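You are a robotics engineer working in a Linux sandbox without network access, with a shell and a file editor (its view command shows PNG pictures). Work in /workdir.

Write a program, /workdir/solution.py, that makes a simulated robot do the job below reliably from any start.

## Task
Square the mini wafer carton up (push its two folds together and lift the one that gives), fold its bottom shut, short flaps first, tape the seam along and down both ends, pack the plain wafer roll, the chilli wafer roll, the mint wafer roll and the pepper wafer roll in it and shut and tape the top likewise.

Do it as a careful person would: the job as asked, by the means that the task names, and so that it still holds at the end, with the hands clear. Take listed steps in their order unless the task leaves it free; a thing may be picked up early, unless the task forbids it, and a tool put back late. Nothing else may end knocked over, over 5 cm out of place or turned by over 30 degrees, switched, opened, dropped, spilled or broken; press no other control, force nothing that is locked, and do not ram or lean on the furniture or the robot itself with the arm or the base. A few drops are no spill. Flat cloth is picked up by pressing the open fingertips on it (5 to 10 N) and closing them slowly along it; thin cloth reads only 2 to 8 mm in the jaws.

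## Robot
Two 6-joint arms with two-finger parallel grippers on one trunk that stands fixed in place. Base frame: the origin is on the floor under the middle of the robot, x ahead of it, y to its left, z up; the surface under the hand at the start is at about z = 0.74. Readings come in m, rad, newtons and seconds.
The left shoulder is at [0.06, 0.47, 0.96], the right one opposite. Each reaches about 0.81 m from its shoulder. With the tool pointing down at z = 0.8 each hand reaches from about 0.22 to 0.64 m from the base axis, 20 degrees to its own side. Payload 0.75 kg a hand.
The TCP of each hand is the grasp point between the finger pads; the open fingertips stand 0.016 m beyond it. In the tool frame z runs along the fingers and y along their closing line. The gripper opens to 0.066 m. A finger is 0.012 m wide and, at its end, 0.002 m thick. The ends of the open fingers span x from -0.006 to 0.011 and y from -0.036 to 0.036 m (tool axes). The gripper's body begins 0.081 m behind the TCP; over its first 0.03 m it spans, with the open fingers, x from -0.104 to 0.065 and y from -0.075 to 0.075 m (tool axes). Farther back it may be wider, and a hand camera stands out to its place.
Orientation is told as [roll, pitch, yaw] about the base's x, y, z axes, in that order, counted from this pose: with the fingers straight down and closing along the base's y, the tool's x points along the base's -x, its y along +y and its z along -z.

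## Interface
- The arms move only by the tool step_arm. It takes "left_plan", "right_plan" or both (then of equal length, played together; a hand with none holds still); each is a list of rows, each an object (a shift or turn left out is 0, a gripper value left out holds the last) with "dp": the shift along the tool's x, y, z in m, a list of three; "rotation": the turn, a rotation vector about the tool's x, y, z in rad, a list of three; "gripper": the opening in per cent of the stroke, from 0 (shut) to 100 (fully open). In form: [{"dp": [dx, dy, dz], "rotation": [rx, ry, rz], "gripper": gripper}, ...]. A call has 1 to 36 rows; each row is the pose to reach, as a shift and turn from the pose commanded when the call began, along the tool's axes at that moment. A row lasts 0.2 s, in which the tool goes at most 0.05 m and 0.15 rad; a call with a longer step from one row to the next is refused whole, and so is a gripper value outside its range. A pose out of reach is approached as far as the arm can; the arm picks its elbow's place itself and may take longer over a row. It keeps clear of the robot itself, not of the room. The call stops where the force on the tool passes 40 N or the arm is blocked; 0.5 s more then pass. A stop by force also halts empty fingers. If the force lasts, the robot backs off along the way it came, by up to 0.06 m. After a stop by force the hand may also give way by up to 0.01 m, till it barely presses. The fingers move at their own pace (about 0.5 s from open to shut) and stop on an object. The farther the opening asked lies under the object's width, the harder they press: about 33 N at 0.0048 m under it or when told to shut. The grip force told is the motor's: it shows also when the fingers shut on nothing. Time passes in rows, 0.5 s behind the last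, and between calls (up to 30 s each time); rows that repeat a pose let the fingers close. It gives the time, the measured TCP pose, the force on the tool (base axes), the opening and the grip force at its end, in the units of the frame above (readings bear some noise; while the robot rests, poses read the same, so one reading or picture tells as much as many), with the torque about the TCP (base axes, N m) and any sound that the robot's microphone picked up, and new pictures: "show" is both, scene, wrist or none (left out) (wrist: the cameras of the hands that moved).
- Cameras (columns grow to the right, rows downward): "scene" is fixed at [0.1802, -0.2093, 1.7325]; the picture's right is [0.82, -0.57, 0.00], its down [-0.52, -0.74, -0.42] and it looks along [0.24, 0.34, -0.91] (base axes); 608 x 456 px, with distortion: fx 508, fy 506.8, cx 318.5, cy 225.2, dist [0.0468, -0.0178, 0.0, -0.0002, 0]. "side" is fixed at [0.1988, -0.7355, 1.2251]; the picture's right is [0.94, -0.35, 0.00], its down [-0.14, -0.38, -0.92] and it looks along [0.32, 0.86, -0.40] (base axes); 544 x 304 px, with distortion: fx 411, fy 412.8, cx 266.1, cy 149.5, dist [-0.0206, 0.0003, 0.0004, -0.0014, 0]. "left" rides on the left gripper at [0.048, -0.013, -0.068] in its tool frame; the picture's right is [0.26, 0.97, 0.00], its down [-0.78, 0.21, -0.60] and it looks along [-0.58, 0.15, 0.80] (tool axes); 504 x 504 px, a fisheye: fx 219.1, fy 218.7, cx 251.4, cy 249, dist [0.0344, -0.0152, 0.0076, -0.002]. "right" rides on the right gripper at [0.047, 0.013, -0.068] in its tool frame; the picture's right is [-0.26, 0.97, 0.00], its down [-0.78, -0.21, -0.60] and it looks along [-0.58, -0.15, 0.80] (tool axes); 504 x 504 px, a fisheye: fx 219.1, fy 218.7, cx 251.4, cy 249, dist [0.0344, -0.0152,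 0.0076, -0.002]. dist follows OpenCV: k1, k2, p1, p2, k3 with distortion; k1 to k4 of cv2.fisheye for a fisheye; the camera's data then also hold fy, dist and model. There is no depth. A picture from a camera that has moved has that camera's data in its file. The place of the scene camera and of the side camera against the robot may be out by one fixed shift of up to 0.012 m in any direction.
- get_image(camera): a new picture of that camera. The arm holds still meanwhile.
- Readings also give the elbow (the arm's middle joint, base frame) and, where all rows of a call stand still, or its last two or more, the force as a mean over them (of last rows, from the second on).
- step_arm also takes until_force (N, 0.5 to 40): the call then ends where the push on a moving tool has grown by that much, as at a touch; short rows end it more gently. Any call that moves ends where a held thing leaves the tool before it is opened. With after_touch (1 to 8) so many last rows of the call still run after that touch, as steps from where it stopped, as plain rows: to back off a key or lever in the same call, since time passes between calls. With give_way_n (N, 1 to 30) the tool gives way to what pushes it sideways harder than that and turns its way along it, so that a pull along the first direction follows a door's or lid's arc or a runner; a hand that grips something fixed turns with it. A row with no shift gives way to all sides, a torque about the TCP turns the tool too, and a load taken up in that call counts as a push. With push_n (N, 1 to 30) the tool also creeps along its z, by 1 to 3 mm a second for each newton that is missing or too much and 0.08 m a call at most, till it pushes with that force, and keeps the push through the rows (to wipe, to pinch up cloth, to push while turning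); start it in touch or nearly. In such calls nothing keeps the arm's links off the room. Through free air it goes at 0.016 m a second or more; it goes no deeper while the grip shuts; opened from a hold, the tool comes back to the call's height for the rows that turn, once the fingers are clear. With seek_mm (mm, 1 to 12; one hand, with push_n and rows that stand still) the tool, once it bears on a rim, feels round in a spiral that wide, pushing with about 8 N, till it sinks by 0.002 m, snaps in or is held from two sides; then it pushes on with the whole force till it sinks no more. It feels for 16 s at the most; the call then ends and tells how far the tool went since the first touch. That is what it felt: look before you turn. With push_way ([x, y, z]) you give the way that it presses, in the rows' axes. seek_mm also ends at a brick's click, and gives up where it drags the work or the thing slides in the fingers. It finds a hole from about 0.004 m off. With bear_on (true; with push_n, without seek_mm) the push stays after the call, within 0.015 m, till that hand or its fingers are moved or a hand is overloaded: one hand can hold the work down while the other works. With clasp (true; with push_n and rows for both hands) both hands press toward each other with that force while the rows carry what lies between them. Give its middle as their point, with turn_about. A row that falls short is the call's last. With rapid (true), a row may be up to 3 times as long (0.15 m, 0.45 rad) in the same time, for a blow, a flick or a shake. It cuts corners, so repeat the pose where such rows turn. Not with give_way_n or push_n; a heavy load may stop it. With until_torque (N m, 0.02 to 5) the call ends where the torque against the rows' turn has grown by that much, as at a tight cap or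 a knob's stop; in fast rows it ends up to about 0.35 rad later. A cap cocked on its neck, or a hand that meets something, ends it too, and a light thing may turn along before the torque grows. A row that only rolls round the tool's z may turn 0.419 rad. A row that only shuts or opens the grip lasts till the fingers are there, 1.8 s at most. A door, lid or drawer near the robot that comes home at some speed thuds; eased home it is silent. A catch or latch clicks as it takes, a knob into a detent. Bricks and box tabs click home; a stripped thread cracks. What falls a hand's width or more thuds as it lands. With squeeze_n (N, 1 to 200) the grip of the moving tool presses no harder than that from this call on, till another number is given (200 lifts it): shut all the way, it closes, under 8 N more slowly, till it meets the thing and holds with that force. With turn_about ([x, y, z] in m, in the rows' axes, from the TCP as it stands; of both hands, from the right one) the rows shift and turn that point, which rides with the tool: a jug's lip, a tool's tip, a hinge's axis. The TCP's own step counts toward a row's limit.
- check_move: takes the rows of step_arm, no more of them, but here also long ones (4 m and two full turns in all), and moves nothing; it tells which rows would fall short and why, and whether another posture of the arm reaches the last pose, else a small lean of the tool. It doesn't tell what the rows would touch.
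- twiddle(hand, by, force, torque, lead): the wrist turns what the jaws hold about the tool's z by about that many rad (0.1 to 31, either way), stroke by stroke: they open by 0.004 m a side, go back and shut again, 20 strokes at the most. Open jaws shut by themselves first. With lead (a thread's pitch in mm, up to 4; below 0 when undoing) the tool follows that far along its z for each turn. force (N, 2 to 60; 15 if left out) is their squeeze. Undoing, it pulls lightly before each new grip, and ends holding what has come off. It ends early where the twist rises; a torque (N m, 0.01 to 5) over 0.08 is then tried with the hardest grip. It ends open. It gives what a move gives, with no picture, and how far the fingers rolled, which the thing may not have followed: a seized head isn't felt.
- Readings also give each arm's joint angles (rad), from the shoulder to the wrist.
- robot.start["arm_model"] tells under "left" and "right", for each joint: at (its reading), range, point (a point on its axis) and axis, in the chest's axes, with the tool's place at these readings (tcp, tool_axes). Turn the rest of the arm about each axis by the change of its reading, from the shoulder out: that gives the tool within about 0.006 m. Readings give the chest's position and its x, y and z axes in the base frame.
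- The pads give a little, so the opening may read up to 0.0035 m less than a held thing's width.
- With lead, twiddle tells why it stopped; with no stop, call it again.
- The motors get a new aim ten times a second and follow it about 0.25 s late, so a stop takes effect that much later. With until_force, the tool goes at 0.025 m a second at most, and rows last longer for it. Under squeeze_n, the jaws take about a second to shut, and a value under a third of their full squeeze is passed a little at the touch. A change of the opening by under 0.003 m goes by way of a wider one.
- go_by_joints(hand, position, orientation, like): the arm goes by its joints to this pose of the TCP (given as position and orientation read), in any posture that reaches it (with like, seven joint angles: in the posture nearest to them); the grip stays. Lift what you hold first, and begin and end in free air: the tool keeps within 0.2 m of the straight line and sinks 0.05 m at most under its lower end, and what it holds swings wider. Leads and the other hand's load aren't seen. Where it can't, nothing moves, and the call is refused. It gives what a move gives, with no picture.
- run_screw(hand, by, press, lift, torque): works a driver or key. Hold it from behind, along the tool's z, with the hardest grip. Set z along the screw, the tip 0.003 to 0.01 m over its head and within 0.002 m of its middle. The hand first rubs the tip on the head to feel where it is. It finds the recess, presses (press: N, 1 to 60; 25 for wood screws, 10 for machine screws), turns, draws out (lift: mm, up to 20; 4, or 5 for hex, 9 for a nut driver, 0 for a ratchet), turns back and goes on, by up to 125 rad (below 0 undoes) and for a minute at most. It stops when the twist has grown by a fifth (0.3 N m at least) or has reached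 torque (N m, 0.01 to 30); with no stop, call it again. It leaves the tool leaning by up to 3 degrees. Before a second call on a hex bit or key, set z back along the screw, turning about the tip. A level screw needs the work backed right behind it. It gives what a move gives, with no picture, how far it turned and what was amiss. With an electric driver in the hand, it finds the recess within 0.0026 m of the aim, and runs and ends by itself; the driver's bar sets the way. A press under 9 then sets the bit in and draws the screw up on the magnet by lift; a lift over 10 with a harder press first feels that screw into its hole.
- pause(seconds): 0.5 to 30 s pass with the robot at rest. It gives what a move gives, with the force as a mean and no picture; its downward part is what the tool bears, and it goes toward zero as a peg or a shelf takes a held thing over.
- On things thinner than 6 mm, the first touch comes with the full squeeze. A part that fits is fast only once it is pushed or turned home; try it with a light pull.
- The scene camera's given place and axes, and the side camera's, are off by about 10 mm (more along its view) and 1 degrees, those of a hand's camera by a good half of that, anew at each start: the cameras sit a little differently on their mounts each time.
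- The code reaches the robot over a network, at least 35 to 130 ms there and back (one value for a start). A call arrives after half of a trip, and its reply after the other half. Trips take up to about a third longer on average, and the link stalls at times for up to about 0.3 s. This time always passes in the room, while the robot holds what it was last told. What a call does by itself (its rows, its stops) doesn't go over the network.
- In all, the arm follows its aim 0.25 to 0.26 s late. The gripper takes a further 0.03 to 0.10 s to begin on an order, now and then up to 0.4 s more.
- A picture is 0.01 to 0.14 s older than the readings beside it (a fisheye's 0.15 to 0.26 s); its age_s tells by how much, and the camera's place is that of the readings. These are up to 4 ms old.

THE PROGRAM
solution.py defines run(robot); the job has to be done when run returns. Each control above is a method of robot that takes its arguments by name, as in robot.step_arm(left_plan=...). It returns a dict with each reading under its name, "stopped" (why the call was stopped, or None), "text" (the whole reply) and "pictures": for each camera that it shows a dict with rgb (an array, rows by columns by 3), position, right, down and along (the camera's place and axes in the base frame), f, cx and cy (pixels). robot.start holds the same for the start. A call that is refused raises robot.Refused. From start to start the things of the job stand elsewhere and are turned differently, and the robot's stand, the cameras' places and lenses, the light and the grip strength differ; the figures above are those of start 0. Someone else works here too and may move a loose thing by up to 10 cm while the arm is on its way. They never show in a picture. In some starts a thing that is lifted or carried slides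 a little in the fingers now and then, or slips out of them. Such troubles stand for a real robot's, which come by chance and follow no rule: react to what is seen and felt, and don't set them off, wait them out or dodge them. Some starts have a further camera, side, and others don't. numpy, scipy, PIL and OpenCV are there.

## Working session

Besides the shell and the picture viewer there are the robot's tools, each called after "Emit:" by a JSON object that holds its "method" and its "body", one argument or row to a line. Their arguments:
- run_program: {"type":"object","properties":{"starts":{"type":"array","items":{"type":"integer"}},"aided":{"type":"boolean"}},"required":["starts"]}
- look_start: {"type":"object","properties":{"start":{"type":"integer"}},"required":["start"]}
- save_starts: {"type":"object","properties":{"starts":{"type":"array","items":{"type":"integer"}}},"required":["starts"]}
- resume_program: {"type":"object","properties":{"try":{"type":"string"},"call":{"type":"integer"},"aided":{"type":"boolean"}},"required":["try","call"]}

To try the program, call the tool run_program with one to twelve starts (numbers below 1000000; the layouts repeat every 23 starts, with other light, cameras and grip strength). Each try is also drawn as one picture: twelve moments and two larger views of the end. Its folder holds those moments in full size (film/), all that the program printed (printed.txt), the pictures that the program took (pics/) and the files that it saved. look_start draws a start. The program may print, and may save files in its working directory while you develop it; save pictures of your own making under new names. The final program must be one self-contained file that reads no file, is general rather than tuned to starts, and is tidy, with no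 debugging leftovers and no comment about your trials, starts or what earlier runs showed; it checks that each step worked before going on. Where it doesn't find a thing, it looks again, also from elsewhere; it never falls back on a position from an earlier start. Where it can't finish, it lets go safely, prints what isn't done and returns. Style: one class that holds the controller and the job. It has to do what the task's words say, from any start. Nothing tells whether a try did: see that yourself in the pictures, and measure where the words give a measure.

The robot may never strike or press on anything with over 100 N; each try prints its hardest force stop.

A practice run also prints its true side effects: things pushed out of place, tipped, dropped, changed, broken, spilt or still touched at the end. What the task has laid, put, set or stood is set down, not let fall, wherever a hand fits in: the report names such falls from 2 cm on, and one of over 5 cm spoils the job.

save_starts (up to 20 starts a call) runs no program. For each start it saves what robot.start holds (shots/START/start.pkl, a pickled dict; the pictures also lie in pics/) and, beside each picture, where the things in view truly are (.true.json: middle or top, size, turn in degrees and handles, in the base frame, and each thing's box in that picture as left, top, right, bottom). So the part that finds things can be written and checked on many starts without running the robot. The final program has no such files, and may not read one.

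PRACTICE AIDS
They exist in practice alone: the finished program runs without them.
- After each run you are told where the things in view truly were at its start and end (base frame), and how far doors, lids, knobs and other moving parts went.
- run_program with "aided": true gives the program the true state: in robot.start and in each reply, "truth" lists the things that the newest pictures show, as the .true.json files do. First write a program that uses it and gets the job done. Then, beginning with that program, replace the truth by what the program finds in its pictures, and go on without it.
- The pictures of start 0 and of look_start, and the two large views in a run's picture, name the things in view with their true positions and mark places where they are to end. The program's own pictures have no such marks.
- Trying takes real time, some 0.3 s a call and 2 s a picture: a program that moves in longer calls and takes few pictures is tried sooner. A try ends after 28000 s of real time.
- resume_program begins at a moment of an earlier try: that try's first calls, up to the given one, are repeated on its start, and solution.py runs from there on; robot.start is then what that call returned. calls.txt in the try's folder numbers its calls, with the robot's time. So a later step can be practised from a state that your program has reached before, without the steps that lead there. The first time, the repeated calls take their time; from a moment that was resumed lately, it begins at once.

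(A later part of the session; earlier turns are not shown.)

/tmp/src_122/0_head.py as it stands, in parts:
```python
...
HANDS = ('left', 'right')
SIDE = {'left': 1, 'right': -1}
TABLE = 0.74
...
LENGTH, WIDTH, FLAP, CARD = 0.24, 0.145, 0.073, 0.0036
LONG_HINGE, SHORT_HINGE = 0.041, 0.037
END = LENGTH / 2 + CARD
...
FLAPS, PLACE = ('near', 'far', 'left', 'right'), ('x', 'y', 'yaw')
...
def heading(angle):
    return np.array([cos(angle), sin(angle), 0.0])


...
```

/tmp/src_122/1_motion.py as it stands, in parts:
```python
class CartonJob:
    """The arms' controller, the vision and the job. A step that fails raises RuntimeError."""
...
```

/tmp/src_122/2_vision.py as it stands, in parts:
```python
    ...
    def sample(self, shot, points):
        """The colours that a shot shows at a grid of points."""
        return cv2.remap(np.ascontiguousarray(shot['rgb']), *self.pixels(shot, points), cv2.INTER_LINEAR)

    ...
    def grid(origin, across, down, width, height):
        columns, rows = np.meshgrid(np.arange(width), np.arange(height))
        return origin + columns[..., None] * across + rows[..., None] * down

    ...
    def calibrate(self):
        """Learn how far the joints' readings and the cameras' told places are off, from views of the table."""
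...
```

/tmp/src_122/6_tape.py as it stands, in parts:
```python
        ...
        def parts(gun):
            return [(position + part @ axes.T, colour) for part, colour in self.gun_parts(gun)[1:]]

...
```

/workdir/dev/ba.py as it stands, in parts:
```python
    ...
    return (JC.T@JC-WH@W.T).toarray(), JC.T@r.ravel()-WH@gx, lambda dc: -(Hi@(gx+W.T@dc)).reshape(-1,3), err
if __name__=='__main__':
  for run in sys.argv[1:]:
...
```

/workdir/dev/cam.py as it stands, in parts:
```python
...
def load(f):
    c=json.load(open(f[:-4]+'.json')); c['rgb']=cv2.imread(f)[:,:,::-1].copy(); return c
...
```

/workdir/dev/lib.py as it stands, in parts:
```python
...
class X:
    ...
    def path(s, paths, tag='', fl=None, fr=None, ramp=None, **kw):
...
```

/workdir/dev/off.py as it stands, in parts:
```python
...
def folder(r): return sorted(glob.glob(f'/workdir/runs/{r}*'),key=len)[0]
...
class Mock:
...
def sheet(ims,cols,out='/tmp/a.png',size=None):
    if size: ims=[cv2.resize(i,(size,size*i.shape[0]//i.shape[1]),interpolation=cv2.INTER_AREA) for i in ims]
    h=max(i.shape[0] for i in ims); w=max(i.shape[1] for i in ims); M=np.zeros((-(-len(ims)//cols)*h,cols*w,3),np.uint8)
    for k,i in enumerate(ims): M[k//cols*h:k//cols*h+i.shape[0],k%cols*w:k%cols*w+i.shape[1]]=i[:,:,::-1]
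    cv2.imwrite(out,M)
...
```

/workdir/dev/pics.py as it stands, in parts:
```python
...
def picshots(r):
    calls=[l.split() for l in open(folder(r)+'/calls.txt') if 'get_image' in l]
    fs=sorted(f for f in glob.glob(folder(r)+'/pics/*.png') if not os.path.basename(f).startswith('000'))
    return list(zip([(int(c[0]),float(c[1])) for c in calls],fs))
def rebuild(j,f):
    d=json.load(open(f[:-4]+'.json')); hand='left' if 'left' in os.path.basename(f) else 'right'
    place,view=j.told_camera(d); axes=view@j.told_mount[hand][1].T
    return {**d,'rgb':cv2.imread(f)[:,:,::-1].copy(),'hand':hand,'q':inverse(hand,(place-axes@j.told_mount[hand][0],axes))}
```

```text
truly, parts that move: mini wafer carton front bottom flap turns from 90 (shut) to 0 (open) degrees: 0 at the start, -0.2 to 90.3 on the way, 90 at the end; mini wafer carton left bottom flap turns from 90 (shut) to 0 (open) degrees: 0 at the start, 0 to 107.3 on the way, 89.7 at the end; mini wafer carton left wall turns from 90 (shut) to 0 (open) degrees: 2 at the start, 2 to 135 on the way, 88.8 at the end; mini wafer carton back bottom flap turns from 90 (shut) to 0 (open) degrees: 0 at the start, -0.3 to 90.3 on the way, 90 at the end; mini wafer carton back wall turns from 90 (shut) to 0 (open) degrees: 178 at the start, 45 to 178 on the way, 91.2 at the end; mini wafer carton front top flap turns from 90 (shut) to 0 (open) degrees: 0 at the start, -2.1 to 90.3 on the way, 90.3 at the end; mini wafer carton left top flap turns from 90 (shut) to 0 (open) degrees: 0 at the start, 0 to 107.3 on the way, 89.9 at the end; mini wafer carton right bottom flap turns from 90 (shut) to 0 (open) degrees: -0 at the start, -0 to 106.1 on the way, 89.7 at the end
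The carton is packed and taped.

start 225: the program ran to its end; ended at 1158 s after 574 calls; force stops 0; side effects: none; picture: runs/122_start225/film.png
truly, at the start (base frame, m): mini wafer carton middle [0.365, 0.032, 0.742], turned -90.0 degrees; plain wafer roll middle [0.25, 0.27, 0.765], turned -88.0 degrees; mini wafer carton inside top [0.33, 0.032, 0.816], turned -90.0 degrees; chilli wafer roll middle [0.336, 0.262, 0.765], turned -93.0 degrees; mint wafer roll middle [0.422, 0.27, 0.765], turned -89.0 degrees; pepper wafer roll middle [0.508, 0.262, 0.765], turned -92.0 degrees; mini wafer carton front bottom flap middle [0.287, 0.032, 0.742], turned to 0.0 degrees (shut 90.0, open 0.0); mini wafer carton left bottom flap middle [0.291, 0.08, 0.748], turned to 0.0 degrees (shut 90.0, open 0.0); mini wafer carton back bottom flap middle [0.287, -0.112, 0.751], turned to 0.0 degrees (shut 90.0, open 0.0); mini wafer carton left wall middle [0.365, 0.08, 0.748], turned to 2.0 degrees (shut 90.0, open 0.0); mini wafer carton back wall middle [0.365, -0.112, 0.751], turned to 178.0 degrees (shut 90.0, open 0.0); mini wafer carton front top flap middle [0.443, 0.032, 0.742], turned to 0.0 degrees (shut 90.0, open 0.0); mini wafer carton left top flap middle [0.439, 0.08, 0.748], turned to 0.0 degrees (shut 90.0, open 0.0); mini wafer carton back top flap middle [0.443, -0.112, 0.751], turned to 0.0 degrees (shut 90.0, open 0.0); red tape gun middle [0.384, -0.376, 0.769], turned 10.0 degrees
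truly, at the end (base frame, m): mini wafer carton middle [0.449, -0.039, 0.782], turned -89.0 degrees; plain wafer roll middle [0.374, 0.049, 0.772], turned -178.0 degrees; mini wafer carton inside top [0.375, -0.04, 0.748], turned -89.0 degrees; chilli wafer roll middle [0.381, -0.136, 0.772], turned -179.0 degrees; mint wafer roll middle [0.384, -0.01, 0.769], turned -179.0 degrees; pepper wafer roll middle [0.377, -0.075, 0.769], turned 3.0 degrees; red tape gun middle [0.393, -0.386, 0.769], turned 2.0 degrees; mini wafer carton right wall middle [0.376, -0.163, 0.782], turned to 89.2 degrees (shut 90.0, open 0.0); mini wafer carton right top flap middle [0.375, -0.126, 0.819], turned to 89.9 degrees (shut 90.0, open 0.0); mini wafer carton left wall middle [0.373, 0.081, 0.782], turned to 89.2 degrees (shut 90.0, open 0.0); mini wafer carton left top flap middle [0.374, 0.044, 0.819], turned to 89.9 degrees (shut 90.0, open 0.0); mini wafer carton back top flap middle [0.337, -0.042, 0.823], turned to 90.0 degrees (shut 90.0, open 0.0)
truly, parts that move: mini wafer carton front bottom flap turns from 90 (shut) to 0 (open) degrees: 0 at the start, 0 to 90.3 on the way, 90 at the end; mini wafer carton left bottom flap turns from 90 (shut) to 0 (open) degrees: 0 at the start, 0 to 107 on the way, 89.7 at the end; mini wafer carton back bottom flap turns from 90 (shut) to 0 (open) degrees: 0 at the start, 0 to 90.3 on the way, 90 at the end; mini wafer carton left wall turns from 90 (shut) to 0 (open) degrees: 2 at the start, 2 to 135 on the way, 89.2 at the end; mini wafer carton back wall turns from 90 (shut) to 0 (open) degrees: 178 at the start, 45 to 178 on the way, 90.8 at the end; mini wafer carton front top flap turns from 90 (shut) to 0 (open) degrees: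 0 at the start, -1.2 to 90.3 on the way, 90.3 at the end; mini wafer carton left top flap turns from 90 (shut) to 0 (open) degrees: 0 at the start, 0 to 106.9 on the way, 89.9 at the end; mini wafer carton back top flap turns from 90 (shut) to 0 (open) degrees: 0 at the start, -2.1 to 90.3 on the way, 90 at the end
Trouble while trying to pack the mint roll: the carton does not stay in its place.
Trouble while trying to pack the mint roll: the mint roll does not stay in its place.
Trouble while trying to pack the mint roll: the mint roll does not stay in its place.
Trouble while trying to pack the mint roll: the mint roll does not stay in its place.
Trouble while trying to pack the pepper roll: the pepper roll is not well between the fingers.
The carton is packed and taped.

start 228: the program ran to its end; ended at 901 s after 419 calls; force stops 0; side effects: none; picture: runs/122_start228/film.png
truly, at the start (base frame, m): mini wafer carton middle [0.365, 0.032, 0.742], turned -90.0 degrees; plain wafer roll middle [0.25, 0.27, 0.765], turned -88.0 degrees; mini wafer carton inside top [0.33, 0.032, 0.816], turned -90.0 degrees; chilli wafer roll middle [0.336, 0.262, 0.765], turned -93.0 degrees; mint wafer roll middle [0.422, 0.27, 0.765], turned -89.0 degrees; pepper wafer roll middle [0.508, 0.262, 0.765], turned -92.0 degrees; mini wafer carton front bottom flap middle [0.287, 0.032, 0.742], turned to 0.0 degrees (shut 90.0, open 0.0); mini wafer carton back bottom flap middle [0.287, -0.112, 0.751], turned to 0.0 degrees (shut 90.0, open 0.0); mini wafer carton left bottom flap middle [0.291, 0.08, 0.748], turned to 0.0 degrees (shut 90.0, open 0.0); mini wafer carton back wall middle [0.365, -0.112, 0.751], turned to 178.0 degrees (shut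 90.0, open 0.0); mini wafer carton left wall middle [0.365, 0.08, 0.748], turned to 2.0 degrees (shut 90.0, open 0.0); mini wafer carton front top flap middle [0.443, 0.032, 0.742], turned to 0.0 degrees (shut 90.0, open 0.0); mini wafer carton left top flap middle [0.439, 0.08, 0.748], turned to 0.0 degrees (shut 90.0, open 0.0); mini wafer carton back top flap middle [0.443, -0.112, 0.751], turned to 0.0 degrees (shut 90.0, open 0.0)
truly, at the end (base frame, m): mini wafer carton middle [0.45, -0.037, 0.782], turned -89.0 degrees; plain wafer roll middle [0.377, 0.052, 0.772], turned -174.0 degrees; mini wafer carton inside top [0.375, -0.038, 0.748], turned -89.0 degrees; chilli wafer roll middle [0.381, -0.134, 0.772], turned -178.0 degrees; mint wafer roll middle [0.371, -0.004, 0.769], turned -178.0 degrees; pepper wafer roll middle [0.374, -0.069, 0.769], turned -178.0 degrees; red tape gun middle [0.394, -0.388, 0.769], turned -2.0 degrees; mini wafer carton right wall middle [0.377, -0.161, 0.782], turned to 88.6 degrees (shut 90.0, open 0.0); mini wafer carton right top flap middle [0.376, -0.124, 0.819], turned to 89.9 degrees (shut 90.0, open 0.0); mini wafer carton left wall middle [0.374, 0.083, 0.782], turned to 88.6 degrees (shut 90.0, open 0.0); mini wafer carton left top flap middle [0.375, 0.046, 0.819], turned to 89.9 degrees (shut 90.0, open 0.0); mini wafer carton back top flap middle [0.338, -0.041, 0.823], turned to 90.0 degrees (shut 90.0, open 0.0)
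truly, parts that move: mini wafer carton front bottom flap turns from 90 (shut) to 0 (open) degrees: 0 at the start, 0 to 90.3 on the way, 90 at the end; mini wafer carton back bottom flap turns from 90 (shut) to 0 (open) degrees: 0 at the start, 0 to 90.3 on the way, 90 at the end; mini wafer carton left bottom flap turns from 90 (shut) to 0 (open) degrees: 0 at the start, 0 to 107 on the way, 89.7 at the end; mini wafer carton back wall turns from 90 (shut) to 0 (open) degrees: 178 at the start, 45 to 178 on the way, 91.4 at the end; mini wafer carton left wall turns from 90 (shut) to 0 (open) degrees: 2 at the start, 2 to 135 on the way, 88.6 at the end; mini wafer carton front top flap turns from 90 (shut) to 0 (open) degrees: 0 at the start, -1.6 to 90.3 on the way, 90.3 at the end; mini wafer carton left top flap turns from 90 (shut) to 0 (open) degrees: 0 at the start, 0 to 106.9 on the way, 89.9 at the end; mini wafer carton back top flap turns from 90 (shut) to 0 (open) degrees: 0 at the start, -1.2 to 90.3 on the way, 90 at the end
The carton is packed and taped.

start 229: the program ran to its end; ended at 923 s after 422 calls; force stops 0; side effects: none; picture: runs/122_start229/film.png
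truly, at the start (base frame, m): mini wafer carton middle [0.365, 0.032, 0.742], turned -90.0 degrees; plain wafer roll middle [0.25, 0.27, 0.765], turned -88.0 degrees; mini wafer carton inside top [0.33, 0.032, 0.816], turned -90.0 degrees; chilli wafer roll middle [0.336, 0.262, 0.765], turned -93.0 degrees; mint wafer roll middle [0.422, 0.27, 0.765], turned -89.0 degrees; pepper wafer roll middle [0.508, 0.262, 0.765], turned -92.0 degrees; mini wafer carton front bottom flap middle [0.287, 0.032, 0.742], turned to 0.0 degrees (shut 90.0, open 0.0); mini wafer carton back bottom flap middle [0.287, -0.112, 0.751], turned to 0.0 degrees (shut 90.0, open 0.0); mini wafer carton left bottom flap middle [0.291, 0.08, 0.748], turned to 0.0 degrees (shut 90.0, open 0.0); mini wafer carton back wall middle [0.365, -0.112, 0.751], turned to 178.0 degrees (shut 90.0, open 0.0); mini wafer carton left wall middle [0.365, 0.08, 0.748], turned to 2.0 degrees (shut 90.0, open 0.0); mini wafer carton front top flap middle [0.443, 0.032, 0.742], turned to 0.0 degrees (shut 90.0, open 0.0); mini wafer carton back top flap middle [0.443, -0.112, 0.751], turned to 0.0 degrees (shut 90.0, open 0.0); mini wafer carton left top flap middle [0.439, 0.08, 0.748], turned to 0.0 degrees (shut 90.0, open 0.0); red tape gun middle [0.384, -0.376, 0.769], turned 10.0 degrees
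truly, at the end (base frame, m): mini wafer carton middle [0.454, -0.033, 0.782], turned -87.0 degrees; plain wafer roll middle [0.375, 0.053, 0.772], turned -173.0 degrees; mini wafer carton inside top [0.38, -0.037, 0.748], turned -87.0 degrees; chilli wafer roll middle [0.386, -0.132, 0.772], turned -177.0 degrees; mint wafer roll middle [0.378, -0.002, 0.769], turned -177.0 degrees; pepper wafer roll middle [0.384, -0.069, 0.769], turned -177.0 degrees; red tape gun middle [0.39, -0.381, 0.769], turned 5.0 degrees; mini wafer carton right wall middle [0.386, -0.159, 0.782], turned to 89.4 degrees (shut 90.0, open 0.0); mini wafer carton right top flap middle [0.384, -0.122, 0.819], turned to 89.9 degrees (shut 90.0, open 0.0); mini wafer carton left wall middle [0.374, 0.084, 0.782], turned to 89.4 degrees (shut 90.0, open 0.0); mini wafer carton back top flap middle [0.343, -0.04, 0.823], turned to 90.0 degrees (shut 90.0, open 0.0); mini wafer carton left top flap middle [0.376, 0.047, 0.819], turned to 89.9 degrees (shut 90.0, open 0.0)
truly, parts that move: mini wafer carton front bottom flap turns from 90 (shut) to 0 (open) degrees: 0 at the start, -0.5 to 90.3 on the way, 90 at the end; mini wafer carton back bottom flap turns from 90 (shut) to 0 (open) degrees: 0 at the start, -0.6 to 90.3 on the way, 90 at the end; mini wafer carton left bottom flap turns from 90 (shut) to 0 (open) degrees: 0 at the start, 0 to 107.2 on the way, 89.7 at the end; mini wafer carton back wall turns from 90 (shut) to 0 (open) degrees: 178 at the start, 45 to 178 on the way, 90.6 at the end; mini wafer carton left wall turns from 90 (shut) to 0 (open) degrees: 2 at the start, 2 to 135 on the way, 89.4 at the end; mini wafer carton front top flap turns from 90 (shut) to 0 (open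) degrees: 0 at the start, -1.7 to 90.3 on the way, 90.2 at the end; mini wafer carton back top flap turns from 90 (shut) to 0 (open) degrees: 0 at the start, -2.7 to 90.3 on the way, 90 at the end; mini wafer carton left top flap turns from 90 (shut) to 0 (open) degrees: 0 at the start, 0 to 107.2 on the way, 89.9 at the end
The carton is packed and taped.
```

```bash
cd /workdir; cat dev/tabs.py dev/pics.py dev/off.py; python dev/tabs.py 122_start207 122_start208 122_start209 122_start210 122_start211 122_start212 122_start213 122_start216 122_start220 122_start225 122_start228 122_start229
```

```text
import sys; sys.path.insert(0,'/workdir/dev')
from off import *
import re
ims=[]
for r in sys.argv[1:]:
    last=-99
    for line in open(folder(r)+'/notes.txt'):
        m=re.match(r'#(\d+) (bare|rips)',line)
        if not m: continue
        if m[2]=='rips': want=True; continue
        if not want: continue
        want=False; n=int(m[1]); j=J(r,n); al=heading(j.box['yaw']); ac=heading(j.box['yaw']-90); parts=[]
        for k,h in ((n,'right'),(n-1,'left')):
            s=shot(r,k); o=j.top()+al*SIDE[h]*END
            im=np.ascontiguousarray(j.sample(s,j.grid(o-ac*0.06+Z*0.005,ac/1000,-Z/1000,120,100))); im=np.clip(im*(140/im.mean()),0,255).astype(np.uint8)
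            for d in (25,45,65,85): im[d,:8]=(0,255,0)
            im[:6,60]=(0,255,0); parts.append(im)
        top=[j.sample(shot(r,k),j.grid(j.top()-ac*0.06+al*SIDE[h]*0.125,ac/1000,-al*SIDE[h]/1000,120,125)) for k,h in ((n,'right'),(n-1,'left'))]
        im=np.vstack([parts[0][::-1],top[0],top[1][::-1],parts[1]]).copy(); cv2.putText(im,f'{r[4:].replace("start","")}#{n}',(2,228),0,0.45,(0,255,0),1); ims.append(np.pad(im,((0,4),(0,4),(0,0))))
sheet(ims,12)
"""shots rebuilt from a clean run's pictures"""
import sys,json,re; sys.path.insert(0,'/workdir/dev')
from off import *
def picshots(r):
    calls=[l.split() for l in open(folder(r)+'/calls.txt') if 'get_image' in l]
    fs=sorted(f for f in glob.glob(folder(r)+'/pics/*.png') if not os.path.basename(f).startswith('000'))
    return list(zip([(int(c[0]),float(c[1])) for c in calls],fs))
def rebuild(j,f):
    d=json.load(open(f[:-4]+'.json')); hand='left' if 'left' in os.path.basename(f) else 'right'
    place,view=j.told_camera(d); axes=view@j.told_mount[hand][1].T
    return {**d,'rgb':cv2.imread(f)[:,:,::-1].copy(),'hand':hand,'q':inverse(hand,(place-axes@j.told_mount[hand][0],axes))}
"""offline use of the program: J(run, call) gives the job with its saved state and a mock robot"""
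import glob,pickle,os,numpy as np,cv2
src=''.join(open(f).read() for f in sorted(glob.glob('/workdir/src/*.py')))+open('/workdir/dev/harness.py').read()
open('/tmp/prog.py','w').write(src); exec(compile(src,'/tmp/prog.py','exec'))
def folder(r): return sorted(glob.glob(f'/workdir/runs/{r}*'),key=len)[0]
def shot(r,n):
    s=pickle.load(open(f'{folder(r)}/shot_{n}.pkl','rb')); s['rgb']=cv2.imdecode(s['rgb'],1); return s
def shotlist(r): return sorted(int(f.split('_')[-1][:-4]) for f in glob.glob(folder(r)+'/shot_*.pkl'))
class Mock:
    class Refused(Exception): pass
    def __init__(s): s.start=pickle.load(open('/workdir/shots/15/start.pkl','rb')); s.rows=0
    def step_arm(s,**k): s.rows+=len(k.get('left_plan',k.get('right_plan',[]))); return s.start
    go_by_joints=pause=step_arm
    def get_image(s,camera): return s.start
def J(r=None,n=None):
    j=CartonJob(Mock())
    if r:
        n=n or max(int(f.split('_')[-1][:-4]) for f in glob.glob(folder(r)+'/state_*.pkl')); j.__dict__.update(pickle.load(open(f'{folder(r)}/state_{n}.pkl','rb')))
    return j
def sheet(ims,cols,out='/tmp/a.png',size=None):
    if size: ims=[cv2.resize(i,(size,size*i.shape[0]//i.shape[1]),interpolation=cv2.INTER_AREA) for i in ims]
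    h=max(i.shape[0] for i in ims); w=max(i.shape[1] for i in ims); M=np.zeros((-(-len(ims)//cols)*h,cols*w,3),np.uint8)
    for k,i in enumerate(ims): M[k//cols*h:k//cols*h+i.shape[0],k%cols*w:k%cols*w+i.shape[1]]=i[:,:,::-1]
    cv2.imwrite(out,M)
def dry(r,n):
    j=J(r,n); j.check=j.note=lambda *a:0; j.mark=lambda *a:print('ok',a,j.robot.rows)
    j.find_tape=lambda *r:len(r)-1; j.outcomes=getattr(j,'outcomes',[]); j.taped=j.taped or set()
    def fb(hands=HANDS): j.box=(j.outcomes or [j.box])[0]; j.outcomes=[]; j.look([h for h in hands if not len(j.load[h])],j.box_frame(j.box)[0],0.34,35,0)
    j.find_box=fb; j.snap=lambda h:0; j.approach_box=lambda f,hands=HANDS: j.travel({h:f(h) for h in hands}); j.pose=lambda h: j.aim[h]
    j.fit=lambda shots,parts,guess,*a:(guess,1.0); j.gap=lambda h:0.022 if h=='right' else 0.048; j.truth=lambda *a:{}; j.see_packed=lambda: j.packed.update({len(j.packed):[0.06,-0.06,0.026,-0.026][len(j.packed)]}); j.snap=lambda h:{'q':j.joints[h],'hand':h}
    j.search=lambda hand,name,finder,near,shots=(): (shots or j.look([hand],near,0.25,10), j.gun if 'gun' in name else j.rolls[name.split()[0]])[1]
    return j
def overlay(j,s,parts,scale=1.5,crop=None):
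    im=cv2.resize(s['rgb'],None,fx=scale,fy=scale,interpolation=cv2.INTER_CUBIC); allp=[]
    for P,c in parts:
        E=[(a,b) for a in range(8) for b in range(a) if bin(a^b).count('1')==1] if len(P)==8 else [(i,(i+1)%len(P)) for i in range(len(P))]
        for a,b in E:
            u,v=j.pixels(s,P[a]+np.linspace(0,1,8)[:,None]*(P[b]-P[a])); q=(np.c_[u,v]+0.5)*scale-0.5; allp.append(q)
            cv2.polylines(im,[np.round(q*16).astype(np.int32)],False,(0,255,0),1,cv2.LINE_AA,4)
    q=np.vstack(allp); lo=np.clip(q.min(0)-25,0,None).astype(int); hi=(q.max(0)+25).astype(int)
    return im[lo[1]:hi[1],lo[0]:hi[0]]
def classes(j,s,centre,radius,colours=('card',),n=400):
    place=j.camera(s)[0]; ax=frame(centre-place,np.cross(centre-place,Z)); f=n/2*np.linalg.norm(centre-place)/radius; st=ax[:,:2].T/f
    g=j.grid(place+ax[:,2]-st.sum(0)*n/2,*st,n,n); sh,k=j.shares(s,g,colours)
    c=np.zeros((n,n,3)); c[...,:len(colours)]=sh*255; c[k==0]=(0,0,160)
    return c.astype(np.uint8)
Traceback (most recent call last):
  File "/workdir/dev/tabs.py", line 7, in <module>
    for line in open(folder(r)+'/notes.txt'):
                ~~~~^^^^^^^^^^^^^^^^^^^^^^^^
FileNotFoundError: [Errno 2] No such file or directory: '/workdir/runs/122_start207/notes.txt'
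```

View /tmp/a.png

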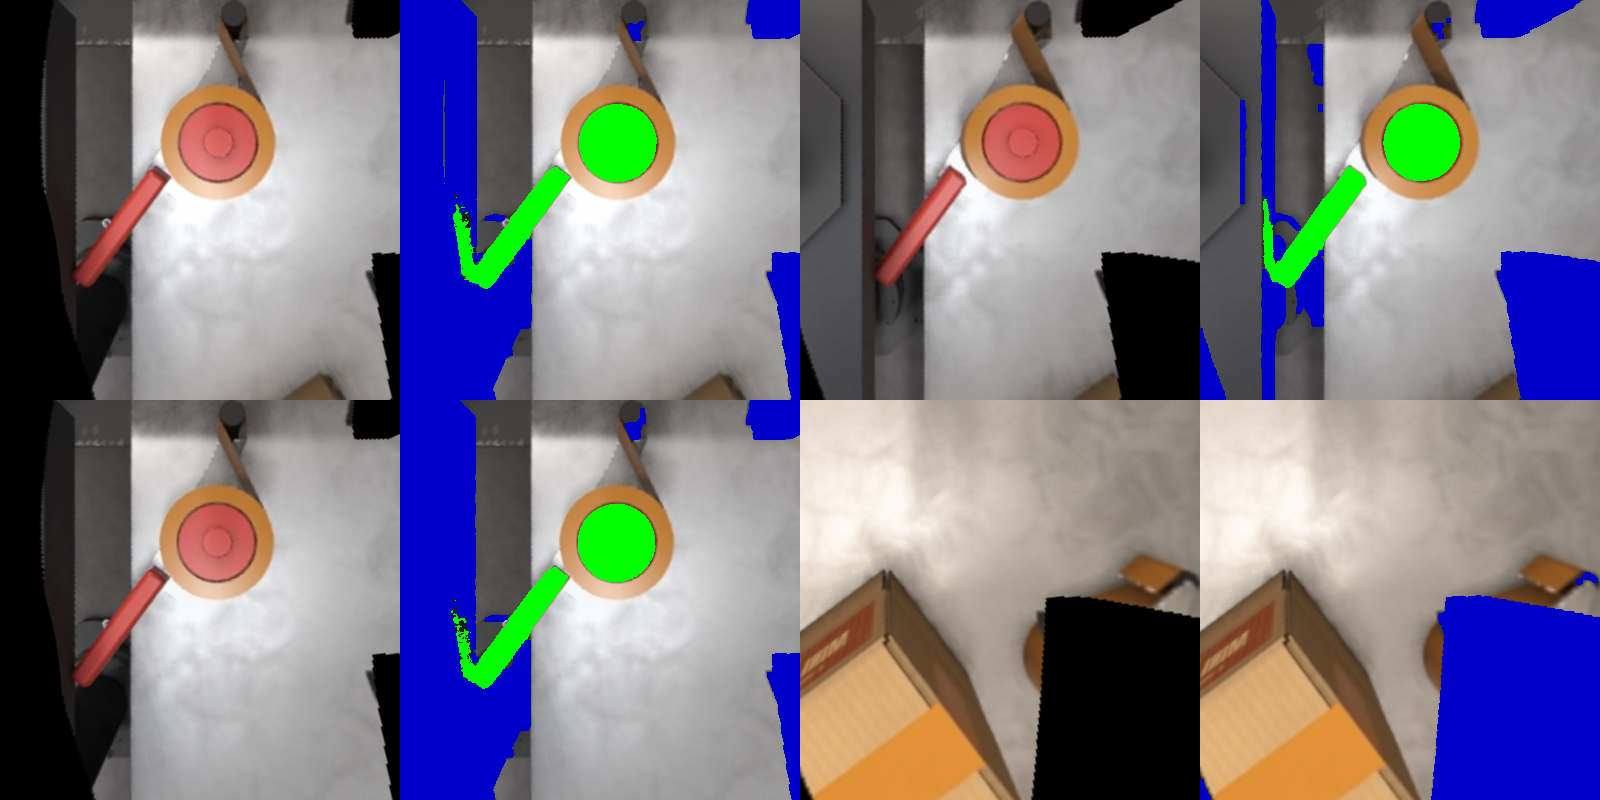

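```bash
cd /workdir; nproc; cat > dev/tabs2.py <<'EOF'
"""unrolled tape views from clean runs"""
import sys; sys.path.insert(0,'/workdir/dev')
from pics import *
from multiprocessing import Pool
def job(r):
    j=CartonJob(Mock()); j.note=lambda *a:0
    for h in HANDS:
        d=json.load(open(f'{folder(r)}/pics/000_{h}.json')) if os.path.exists(f'{folder(r)}/pics/000_{h}.json') else None
    L=picshots(r); shots=[rebuild(j,f) for _,f in L[:14]]; it=iter(shots)
    j.snap=lambda h: next(it); j.travel=lambda *a,**k:0; j.calibrate(); return j,L
def one(r):
    j,L=job(r); ims=[]; S=[json.load(open(f[:-4]+'.json')) for _,f in L]; prev=-9
    for k in range(15,len(L)-1):
        if 'left' in os.path.basename(L[k][1]) and 'right' in os.path.basename(L[k+1][1]) and all(abs(S[i]['along'][2]+0.5)<0.09 for i in (k,k+1)) and all(S[i]['along'][1]*s<-0.7 for i,s in ((k,1),(k+1,-1))):
            sl,sr=rebuild(j,L[k][1]),rebuild(j,L[k+1][1])
            gs=[dict(x=0.38,y=-0.04,z=z,yaw=90,roll=90,shear=89,lower=lo,**dict.fromkeys(FLAPS,90)) for z,lo in ((TABLE+LONG_HINGE+FLAP,0),(TABLE+LONG_HINGE+CARD/2,90))]
            b,fit=max((j.fit([sl,sr],j.box_parts,g,{'x':0.03,'y':0.03,'yaw':8}) for g in gs),key=lambda f:f[1])
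            if fit<0.7: continue
            j.box=b; al=heading(b['yaw']); ac=heading(b['yaw']-90); parts=[]
            for s,h in ((sr,'right'),(sl,'left')):
                o=j.top()+al*SIDE[h]*END
                im=np.ascontiguousarray(j.sample(s,j.grid(o-ac*0.05+Z*0.005,ac/1000,-Z/1000,100,90))); im=np.clip(im*(140/im.mean()),0,255).astype(np.uint8)
                for d in (25,45,65,85): im[d,:8]=(0,255,0)
                im[:6,50]=(0,255,0); parts.append(im)
            top=[j.sample(s,j.grid(j.top()-ac*0.05+al*SIDE[h]*0.125,ac/1000,-al*SIDE[h]/500,100,62)) for s,h in ((sr,'right'),(sl,'left'))]
            im=np.vstack([parts[0][::-1],top[0],top[1][::-1],parts[1]]).copy(); cv2.putText(im,f'{r.split("start")[1]} {"top" if b["lower"] else "bot"} {L[k][0][0]}',(0,155),0,0.42,(0,255,0),1); ims.append(np.pad(im,((0,4),(0,4),(0,0))))
    return ims
if __name__=='__main__':
    rs=[os.path.basename(f) for a in sys.argv[1:] for f in sorted(glob.glob(f'/workdir/runs/{a}*'))]
    with Pool(4) as p: ims=sum(p.map(one,rs),[])
    sheet(ims,15); print(len(ims))
EOF
rm /tmp/a.png; time OMP_NUM_THREADS=1 python dev/tabs2.py 122_
```

```text
2
4
real	0m35.947s
user	0m57.549s
sys	0m9.945s
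```

View /tmp/a.png

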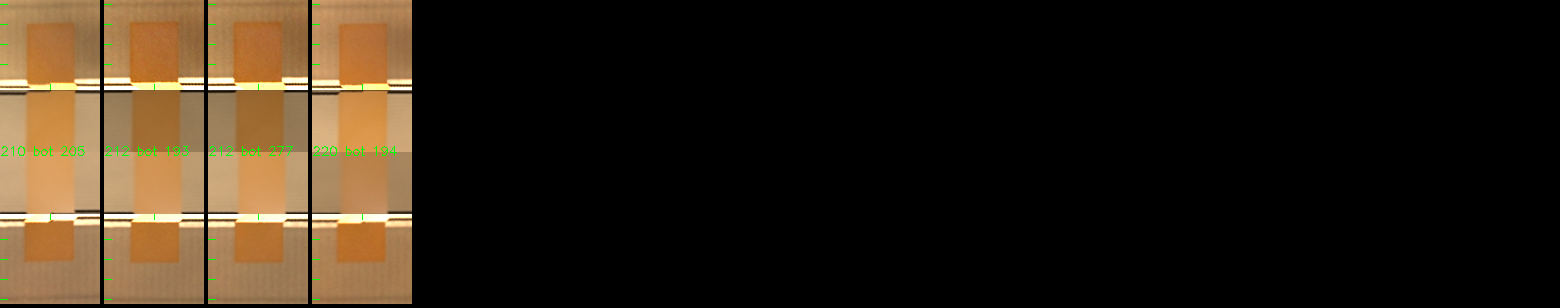

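```bash
cd /workdir; python - <<'EOF'
import sys; sys.path.insert(0,'/workdir/dev')
from pics import *
L=picshots('122_start211')
for (n,t),f in L[14:]:
    d=json.load(open(f[:-4]+'.json'))
    if d['along'][2]>-0.75: print(n,t,os.path.basename(f),np.round(d['along'],2),np.round(d['position'],2))
EOF
```

```text
37 114.3 048_left.png [ 0.68 -0.26 -0.68] [0.37 0.18 1.03]
38 114.4 049_right.png [ 0.7   0.29 -0.65] [ 0.35 -0.2   1.03]
47 129.1 060_left.png [ 0.67 -0.26 -0.69] [0.33 0.09 1.03]
48 129.2 061_right.png [ 0.7   0.29 -0.66] [ 0.32 -0.29  1.02]
69 168.8 086_left.png [ 0.67 -0.27 -0.69] [0.33 0.16 1.11]
70 168.8 087_right.png [ 0.7   0.29 -0.65] [ 0.33 -0.22  1.09]
72 172.7 090_left.png [ 0.6  -0.64 -0.48] [0.35 0.24 0.95]
73 172.7 091_right.png [ 0.6   0.66 -0.46] [ 0.33 -0.3   0.95]
82 194.8 102_left.png [ 0.67 -0.28 -0.69] [0.31 0.13 1.14]
83 194.8 103_right.png [ 0.7   0.29 -0.65] [ 0.31 -0.24  1.13]
85 197.6 105_left.png [ 0.58 -0.51 -0.63] [0.33 0.18 1.04]
86 197.7 106_right.png [ 0.6   0.52 -0.6 ] [ 0.32 -0.28  1.03]
91 209.5 112_left.png [ 0.67 -0.28 -0.69] [0.32 0.13 1.15]
92 209.5 113_right.png [ 0.7   0.29 -0.66] [ 0.31 -0.25  1.13]
113 263.8 138_left.png [ 0.67 -0.27 -0.69] [0.32 0.14 1.14]
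114 263.8 139_right.png [ 0.7   0.28 -0.66] [ 0.31 -0.25  1.13]
116 268.4 141_left.png [ 0.16 -0.89 -0.43] [0.36 0.19 1.04]
122 282.6 148_left.png [ 0.67 -0.28 -0.69] [0.33 0.09 1.15]
123 282.6 149_right.png [ 0.69  0.29 -0.66] [ 0.33 -0.29  1.13]
137 315.0 165_left.png [ 0.83 -0.42 -0.36] [ 0.28 -0.03  1.03]
139 317.6 168_left.png [ 0.67 -0.28 -0.69] [0.33 0.09 1.14]
141 320.5 170_left.png [ 0.83 -0.42 -0.36] [ 0.28 -0.03  1.03]
145 327.1 174_right.png [ 0.65  0.71 -0.28] [ 0.54 -0.3   1.1 ]
152 343.1 182_right.png [ 0.7   0.66 -0.25] [ 0.42 -0.21  1.14]
162 372.6 193_right.png [ 0.76  0.64 -0.02] [0.07 0.03 1.  ]
164 375.4 195_right.png [ 0.76  0.65 -0.02] [0.07 0.03 0.97]
179 416.4 212_left.png [ 0.67 -0.27 -0.69] [0.33 0.09 1.14]
180 416.4 213_right.png [ 0.7   0.29 -0.65] [ 0.32 -0.29  1.13]
182 420.8 216_left.png [ 0.7  -0.52 -0.48] [0.19 0.05 1.04]
188 435.2 222_left.png [ 0.67 -0.28 -0.68] [0.33 0.15 1.14]
189 435.2 223_right.png [ 0.7   0.29 -0.65] [ 0.33 -0.23  1.13]
191 438.8 225_left.png [ 0.6  -0.61 -0.52] [0.39 0.24 1.03]
192 438.8 226_right.png [ 0.58  0.63 -0.51] [ 0.38 -0.32  1.01]
194 439.9 228_left.png [ 0.6  -0.61 -0.52] [0.39 0.24 1.02]
195 439.9 229_right.png [ 0.58  0.63 -0.51] [ 0.38 -0.32  1.01]
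197 441.3 231_left.png [ 0.63 -0.61 -0.48] [0.34 0.23 0.95]
198 441.4 232_right.png [ 0.56  0.69 -0.46] [ 0.34 -0.31  0.95]
207 468.9 243_left.png [ 0.68 -0.28 -0.68] [0.31 0.2  1.15]
208 468.9 244_right.png [ 0.7   0.29 -0.65] [ 0.31 -0.18  1.13]
210 471.6 246_left.png [ 0.6  -0.61 -0.52] [0.37 0.29 1.03]
211 471.7 247_right.png [ 0.58  0.63 -0.51] [ 0.37 -0.27  1.01]
213 473.7 249_left.png [ 0.68 -0.27 -0.68] [0.32 0.2  1.07]
214 473.8 250_right.png [ 0.7   0.29 -0.65] [ 0.32 -0.18  1.06]
216 476.6 252_left.png [ 0.78  0.18 -0.6 ] [0.34 0.   1.  ]
219 481.0 255_left.png [-0.36  0.76 -0.54] [0.31 0.21 0.92]
222 488.6 258_left.png [-0.35  0.77 -0.54] [0.31 0.21 0.82]
225 494.4 262_right.png [ 0.71  0.3  -0.64] [ 0.32 -0.18  1.07]
226 494.7 263_left.png [ 0.78  0.21 -0.59] [0.33 0.03 1.  ]
232 506.3 269_right.png [ 0.71  0.3  -0.64] [ 0.32 -0.18  1.07]
234 507.9 271_left.png [ 0.77  0.18 -0.61] [0.33 0.   1.  ]
236 509.4 273_left.png [ 0.77  0.18 -0.61] [0.33 0.   1.  ]
239 514.0 276_left.png [-0.34  0.74 -0.58] [0.39 0.25 0.92]
242 521.8 280_left.png [-0.36  0.74 -0.57] [0.39 0.25 0.82]
245 527.8 283_right.png [ 0.71  0.3  -0.64] [ 0.32 -0.18  1.07]
246 528.0 284_left.png [ 0.78  0.14 -0.61] [ 0.34 -0.03  1.  ]
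252 539.6 290_right.png [ 0.71  0.3  -0.64] [ 0.32 -0.18  1.07]
254 541.3 292_left.png [ 0.77  0.18 -0.61] [0.34 0.   1.  ]
256 542.7 294_left.png [ 0.77  0.18 -0.61] [0.34 0.   1.  ]
259 546.5 297_left.png [-0.14  0.79 -0.59] [0.47 0.26 0.92]
262 554.0 301_left.png [-0.15  0.8  -0.59] [0.47 0.27 0.82]
265 559.6 304_right.png [ 0.71  0.3  -0.64] [ 0.31 -0.18  1.07]
266 559.9 305_left.png [ 0.78  0.18 -0.61] [0.33 0.01 1.  ]
272 571.6 311_right.png [ 0.71  0.3  -0.64] [ 0.31 -0.18  1.07]
274 573.3 313_left.png [ 0.78  0.17 -0.6 ] [0.34 0.   1.  ]
276 574.7 315_left.png [ 0.78  0.17 -0.6 ] [0.34 0.   1.  ]
278 575.8 317_left.png [ 0.78  0.17 -0.6 ] [0.34 0.   1.  ]
283 588.7 323_left.png [ 0.78  0.18 -0.6 ] [0.34 0.   1.  ]
286 592.0 326_left.png [ 0.37  0.69 -0.62] [0.55 0.23 0.92]
289 599.4 329_left.png [ 0.34  0.71 -0.61] [0.55 0.23 0.82]
292 604.4 332_right.png [ 0.71  0.3  -0.64] [ 0.32 -0.18  1.07]
293 604.7 333_left.png [ 0.78  0.18 -0.6 ] [0.34 0.02 1.  ]
299 616.3 340_right.png [ 0.7   0.29 -0.65] [ 0.32 -0.18  1.06]
301 617.9 342_left.png [ 0.78  0.18 -0.6 ] [0.34 0.01 1.  ]
303 621.7 344_left.png [ 0.61 -0.48 -0.62] [0.33 0.25 0.97]
304 621.7 345_right.png [ 0.57  0.54 -0.62] [ 0.33 -0.21  0.96]
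309 633.9 350_left.png [ 0.68 -0.27 -0.68] [0.32 0.21 1.08]
310 634.0 351_right.png [ 0.7   0.29 -0.66] [ 0.32 -0.17  1.06]
331 688.5 374_left.png [ 0.68 -0.27 -0.69] [0.32 0.21 1.07]
332 688.5 375_right.png [ 0.7   0.28 -0.66] [ 0.32 -0.17  1.06]
334 693.0 377_left.png [ 0.19 -0.88 -0.43] [0.36 0.26 0.97]
340 706.9 383_left.png [ 0.67 -0.27 -0.69] [0.33 0.09 1.08]
341 706.9 384_right.png [ 0.7   0.28 -0.66] [ 0.33 -0.29  1.06]
355 740.0 399_left.png [ 0.83 -0.43 -0.36] [ 0.28 -0.02  0.96]
359 746.6 403_right.png [ 0.67  0.69 -0.28] [ 0.53 -0.3   1.03]
366 762.5 411_right.png [ 0.73  0.64 -0.23] [ 0.42 -0.21  1.07]
376 792.3 421_right.png [ 0.78  0.63 -0.02] [0.08 0.04 0.93]
378 795.2 423_right.png [ 0.76  0.65 -0.01] [0.08 0.04 0.89]
392 835.5 438_left.png [ 0.67 -0.27 -0.69] [0.33 0.09 1.07]
393 835.5 439_right.png [ 0.7   0.29 -0.66] [ 0.33 -0.29  1.06]
395 839.9 441_left.png [ 0.7  -0.53 -0.48] [0.2  0.06 0.96]
401 854.2 448_left.png [ 0.67 -0.27 -0.69] [0.33 0.15 1.07]
402 854.3 449_right.png [ 0.7   0.29 -0.65] [ 0.33 -0.24  1.06]
404 857.8 451_left.png [ 0.61 -0.59 -0.53] [0.38 0.24 0.95]
405 857.9 452_right.png [ 0.59  0.63 -0.51] [ 0.37 -0.32  0.94]
```

```bash
cd /workdir; sed -i "s/all(abs(S\[i\]\['along'\]\[2\]+0.5)<0.09 for i in (k,k+1)) and all(S\[i\]\['along'\]\[1\]\*s<-0.7 for i,s in ((k,1),(k+1,-1)))/abs(S[k]['along'][2]+0.52)<0.035 and S[k]['along'][1]<-0.55 and L[k][0][0]>prev+10/; s/            j.box=b; al=/            prev=L[k][0][0]; j.box=b; al=/; s/if fit<0.7: continue/if fit<0.75 or abs(b['y']+0.04)>0.03: continue/; s/Pool(4)/Pool(2)/" dev/tabs2.py; rm /tmp/a.png; OMP_NUM_THREADS=1 python dev/tabs2.py 122_
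```

```text
26
```

View /tmp/a.png

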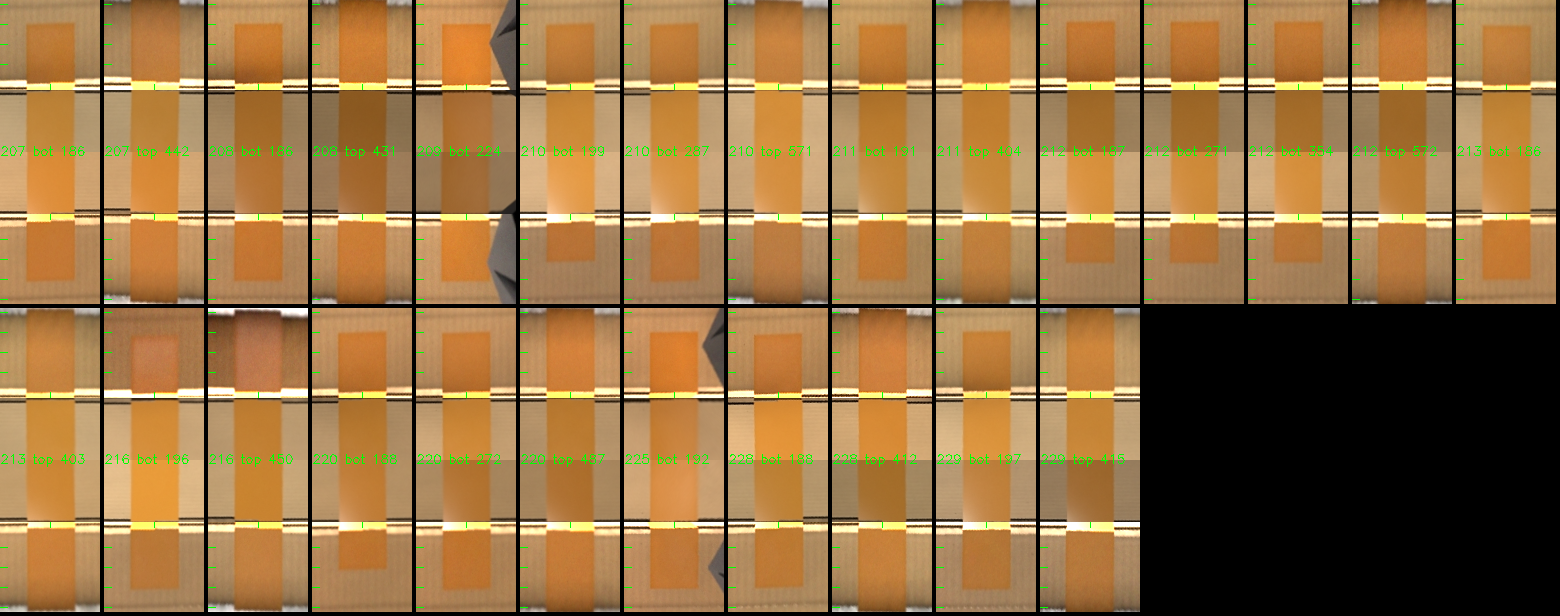

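```bash
cd /workdir; sed -n 1,3p runs/122_start209/calls.txt | cut -c1-200; python - <<'EOF'
import sys; sys.path.insert(0,'/workdir/dev')
from pics import *
L=picshots('122_start225')
ims=[]
sel=[(n,t,f) for (n,t),f in L if 245<=n<=440 and 'left' in os.path.basename(f)]
print(len(sel))
for n,t,f in sel[:48]:
    im=cv2.resize(cv2.imread(f)[:,:,::-1],(200,200),interpolation=cv2.INTER_AREA).copy(); cv2.putText(im,f'{n} t{t:.0f}',(2,14),0,0.5,(0,255,0),1); ims.append(im)
sheet(ims,8)
EOF
```

```text
1 3.4 s step_arm
2 4.2 s go_by_joints
3 5.0 s go_by_joints
54
```

View /tmp/a.png

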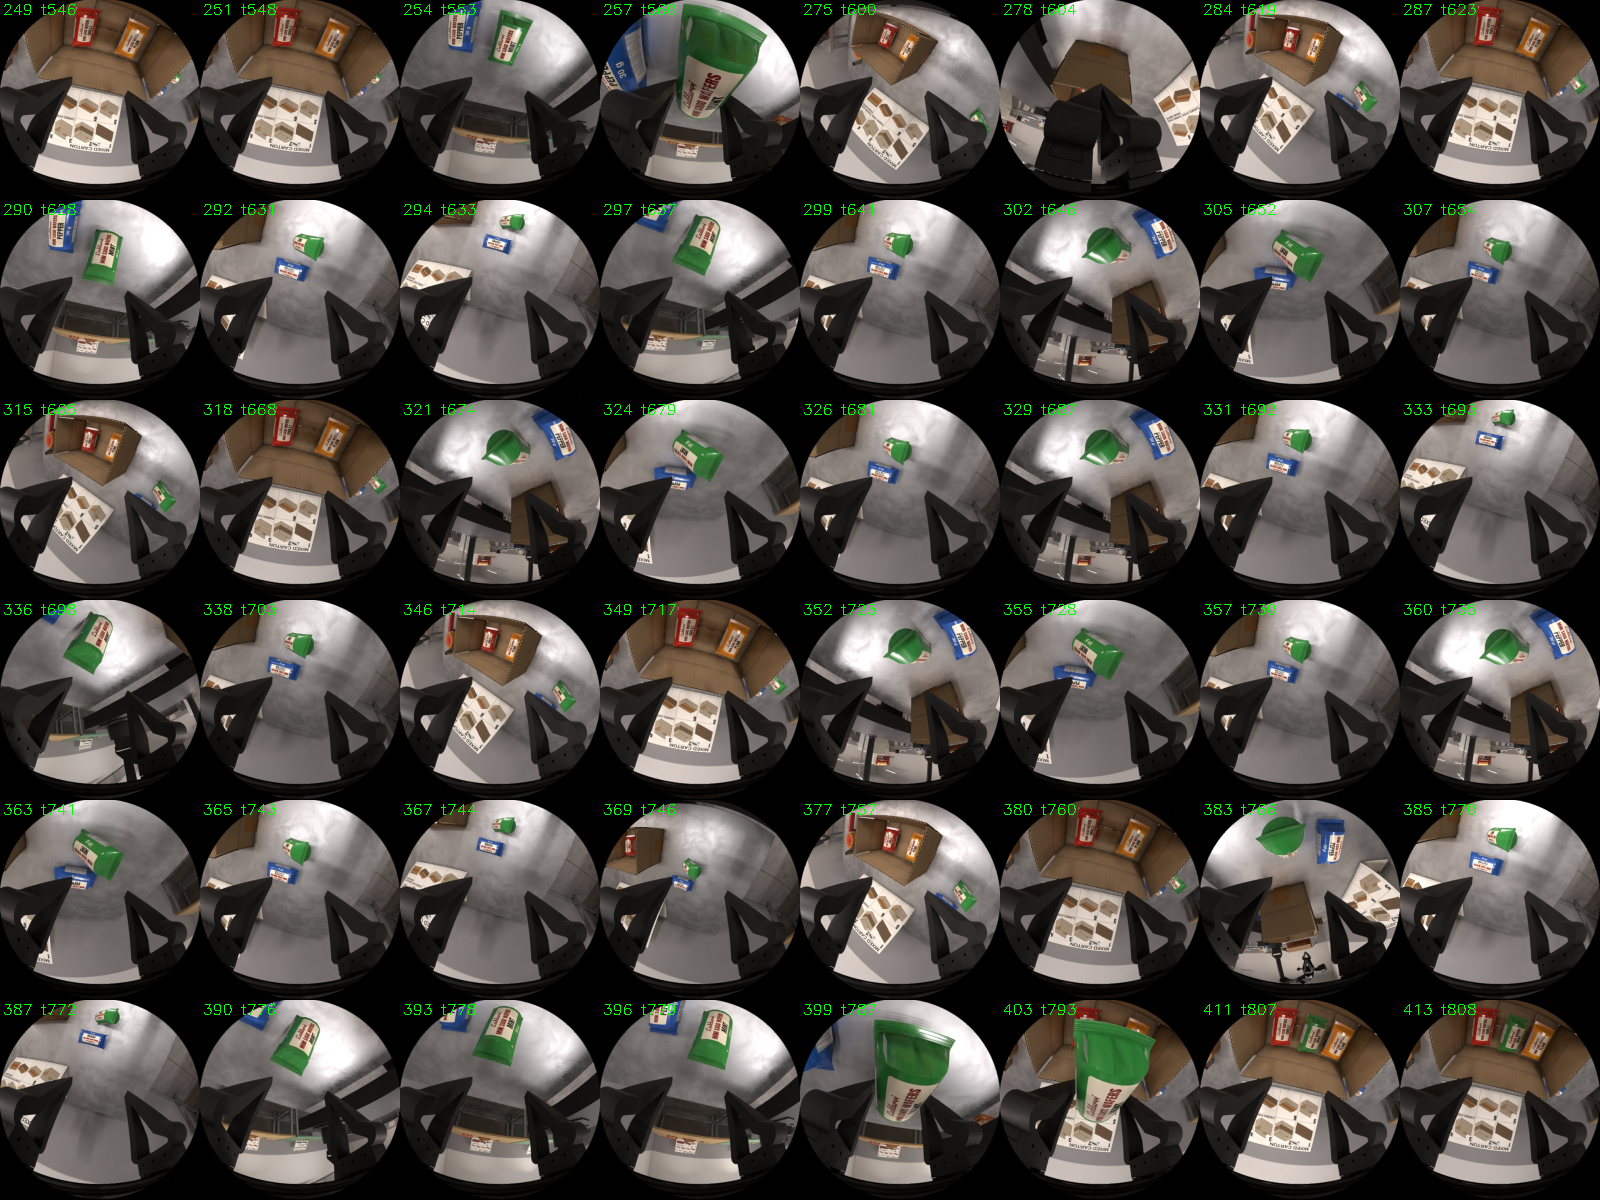

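```bash
cd /workdir; sed -n 254,276p runs/122_start225/calls.txt | tr '\n' ';'; sed -n 390,404p runs/122_start225/calls.txt | tr '\n' ';'; python - <<'EOF'
import sys; sys.path.insert(0,'/workdir/dev')
from pics import *
L=picshots('122_start225')
ims=[]
sel=[(n,t,f) for (n,t),f in L if 256<=n<=276 or n in (290,305,396,399,403)]
for n,t,f in sel[:12]:
    im=cv2.resize(cv2.imread(f)[:,:,::-1],(400,400),interpolation=cv2.INTER_AREA).copy(); cv2.putText(im,f'{n} t{t:.0f} {f[-9:]}',(2,14),0,0.5,(0,255,0),1); ims.append(im)
sheet(ims,4)
EOF
```

```text
254 552.6 s get_image;255 557.6 s step_arm;256 560.2 s step_arm;257 560.3 s get_image;258 562.8 s step_arm;259 566.2 s step_arm;260 566.3 s get_image;261 567.7 s step_arm;262 567.8 s get_image;263 572.4 s step_arm;264 573.4 s step_arm;265 574.4 s step_arm;266 575.6 s step_arm;267 576.6 s step_arm;268 580.0 s step_arm;269 587.6 s step_arm;270 589.2 s step_arm;271 591.2 s step_arm;272 594.7 s step_arm;273 596.9 s step_arm;274 599.7 s step_arm;275 599.8 s get_image;276 599.9 s get_image;390 775.8 s get_image;391 776.0 s check_move;392 777.6 s step_arm;393 777.7 s get_image;394 777.8 s check_move;395 778.9 s step_arm;396 778.9 s get_image;397 784.3 s step_arm;398 786.7 s step_arm;399 786.8 s get_image;400 789.2 s step_arm;401 792.6 s step_arm;402 792.7 s get_image;403 793.0 s get_image;404 797.5 s step_arm;
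```

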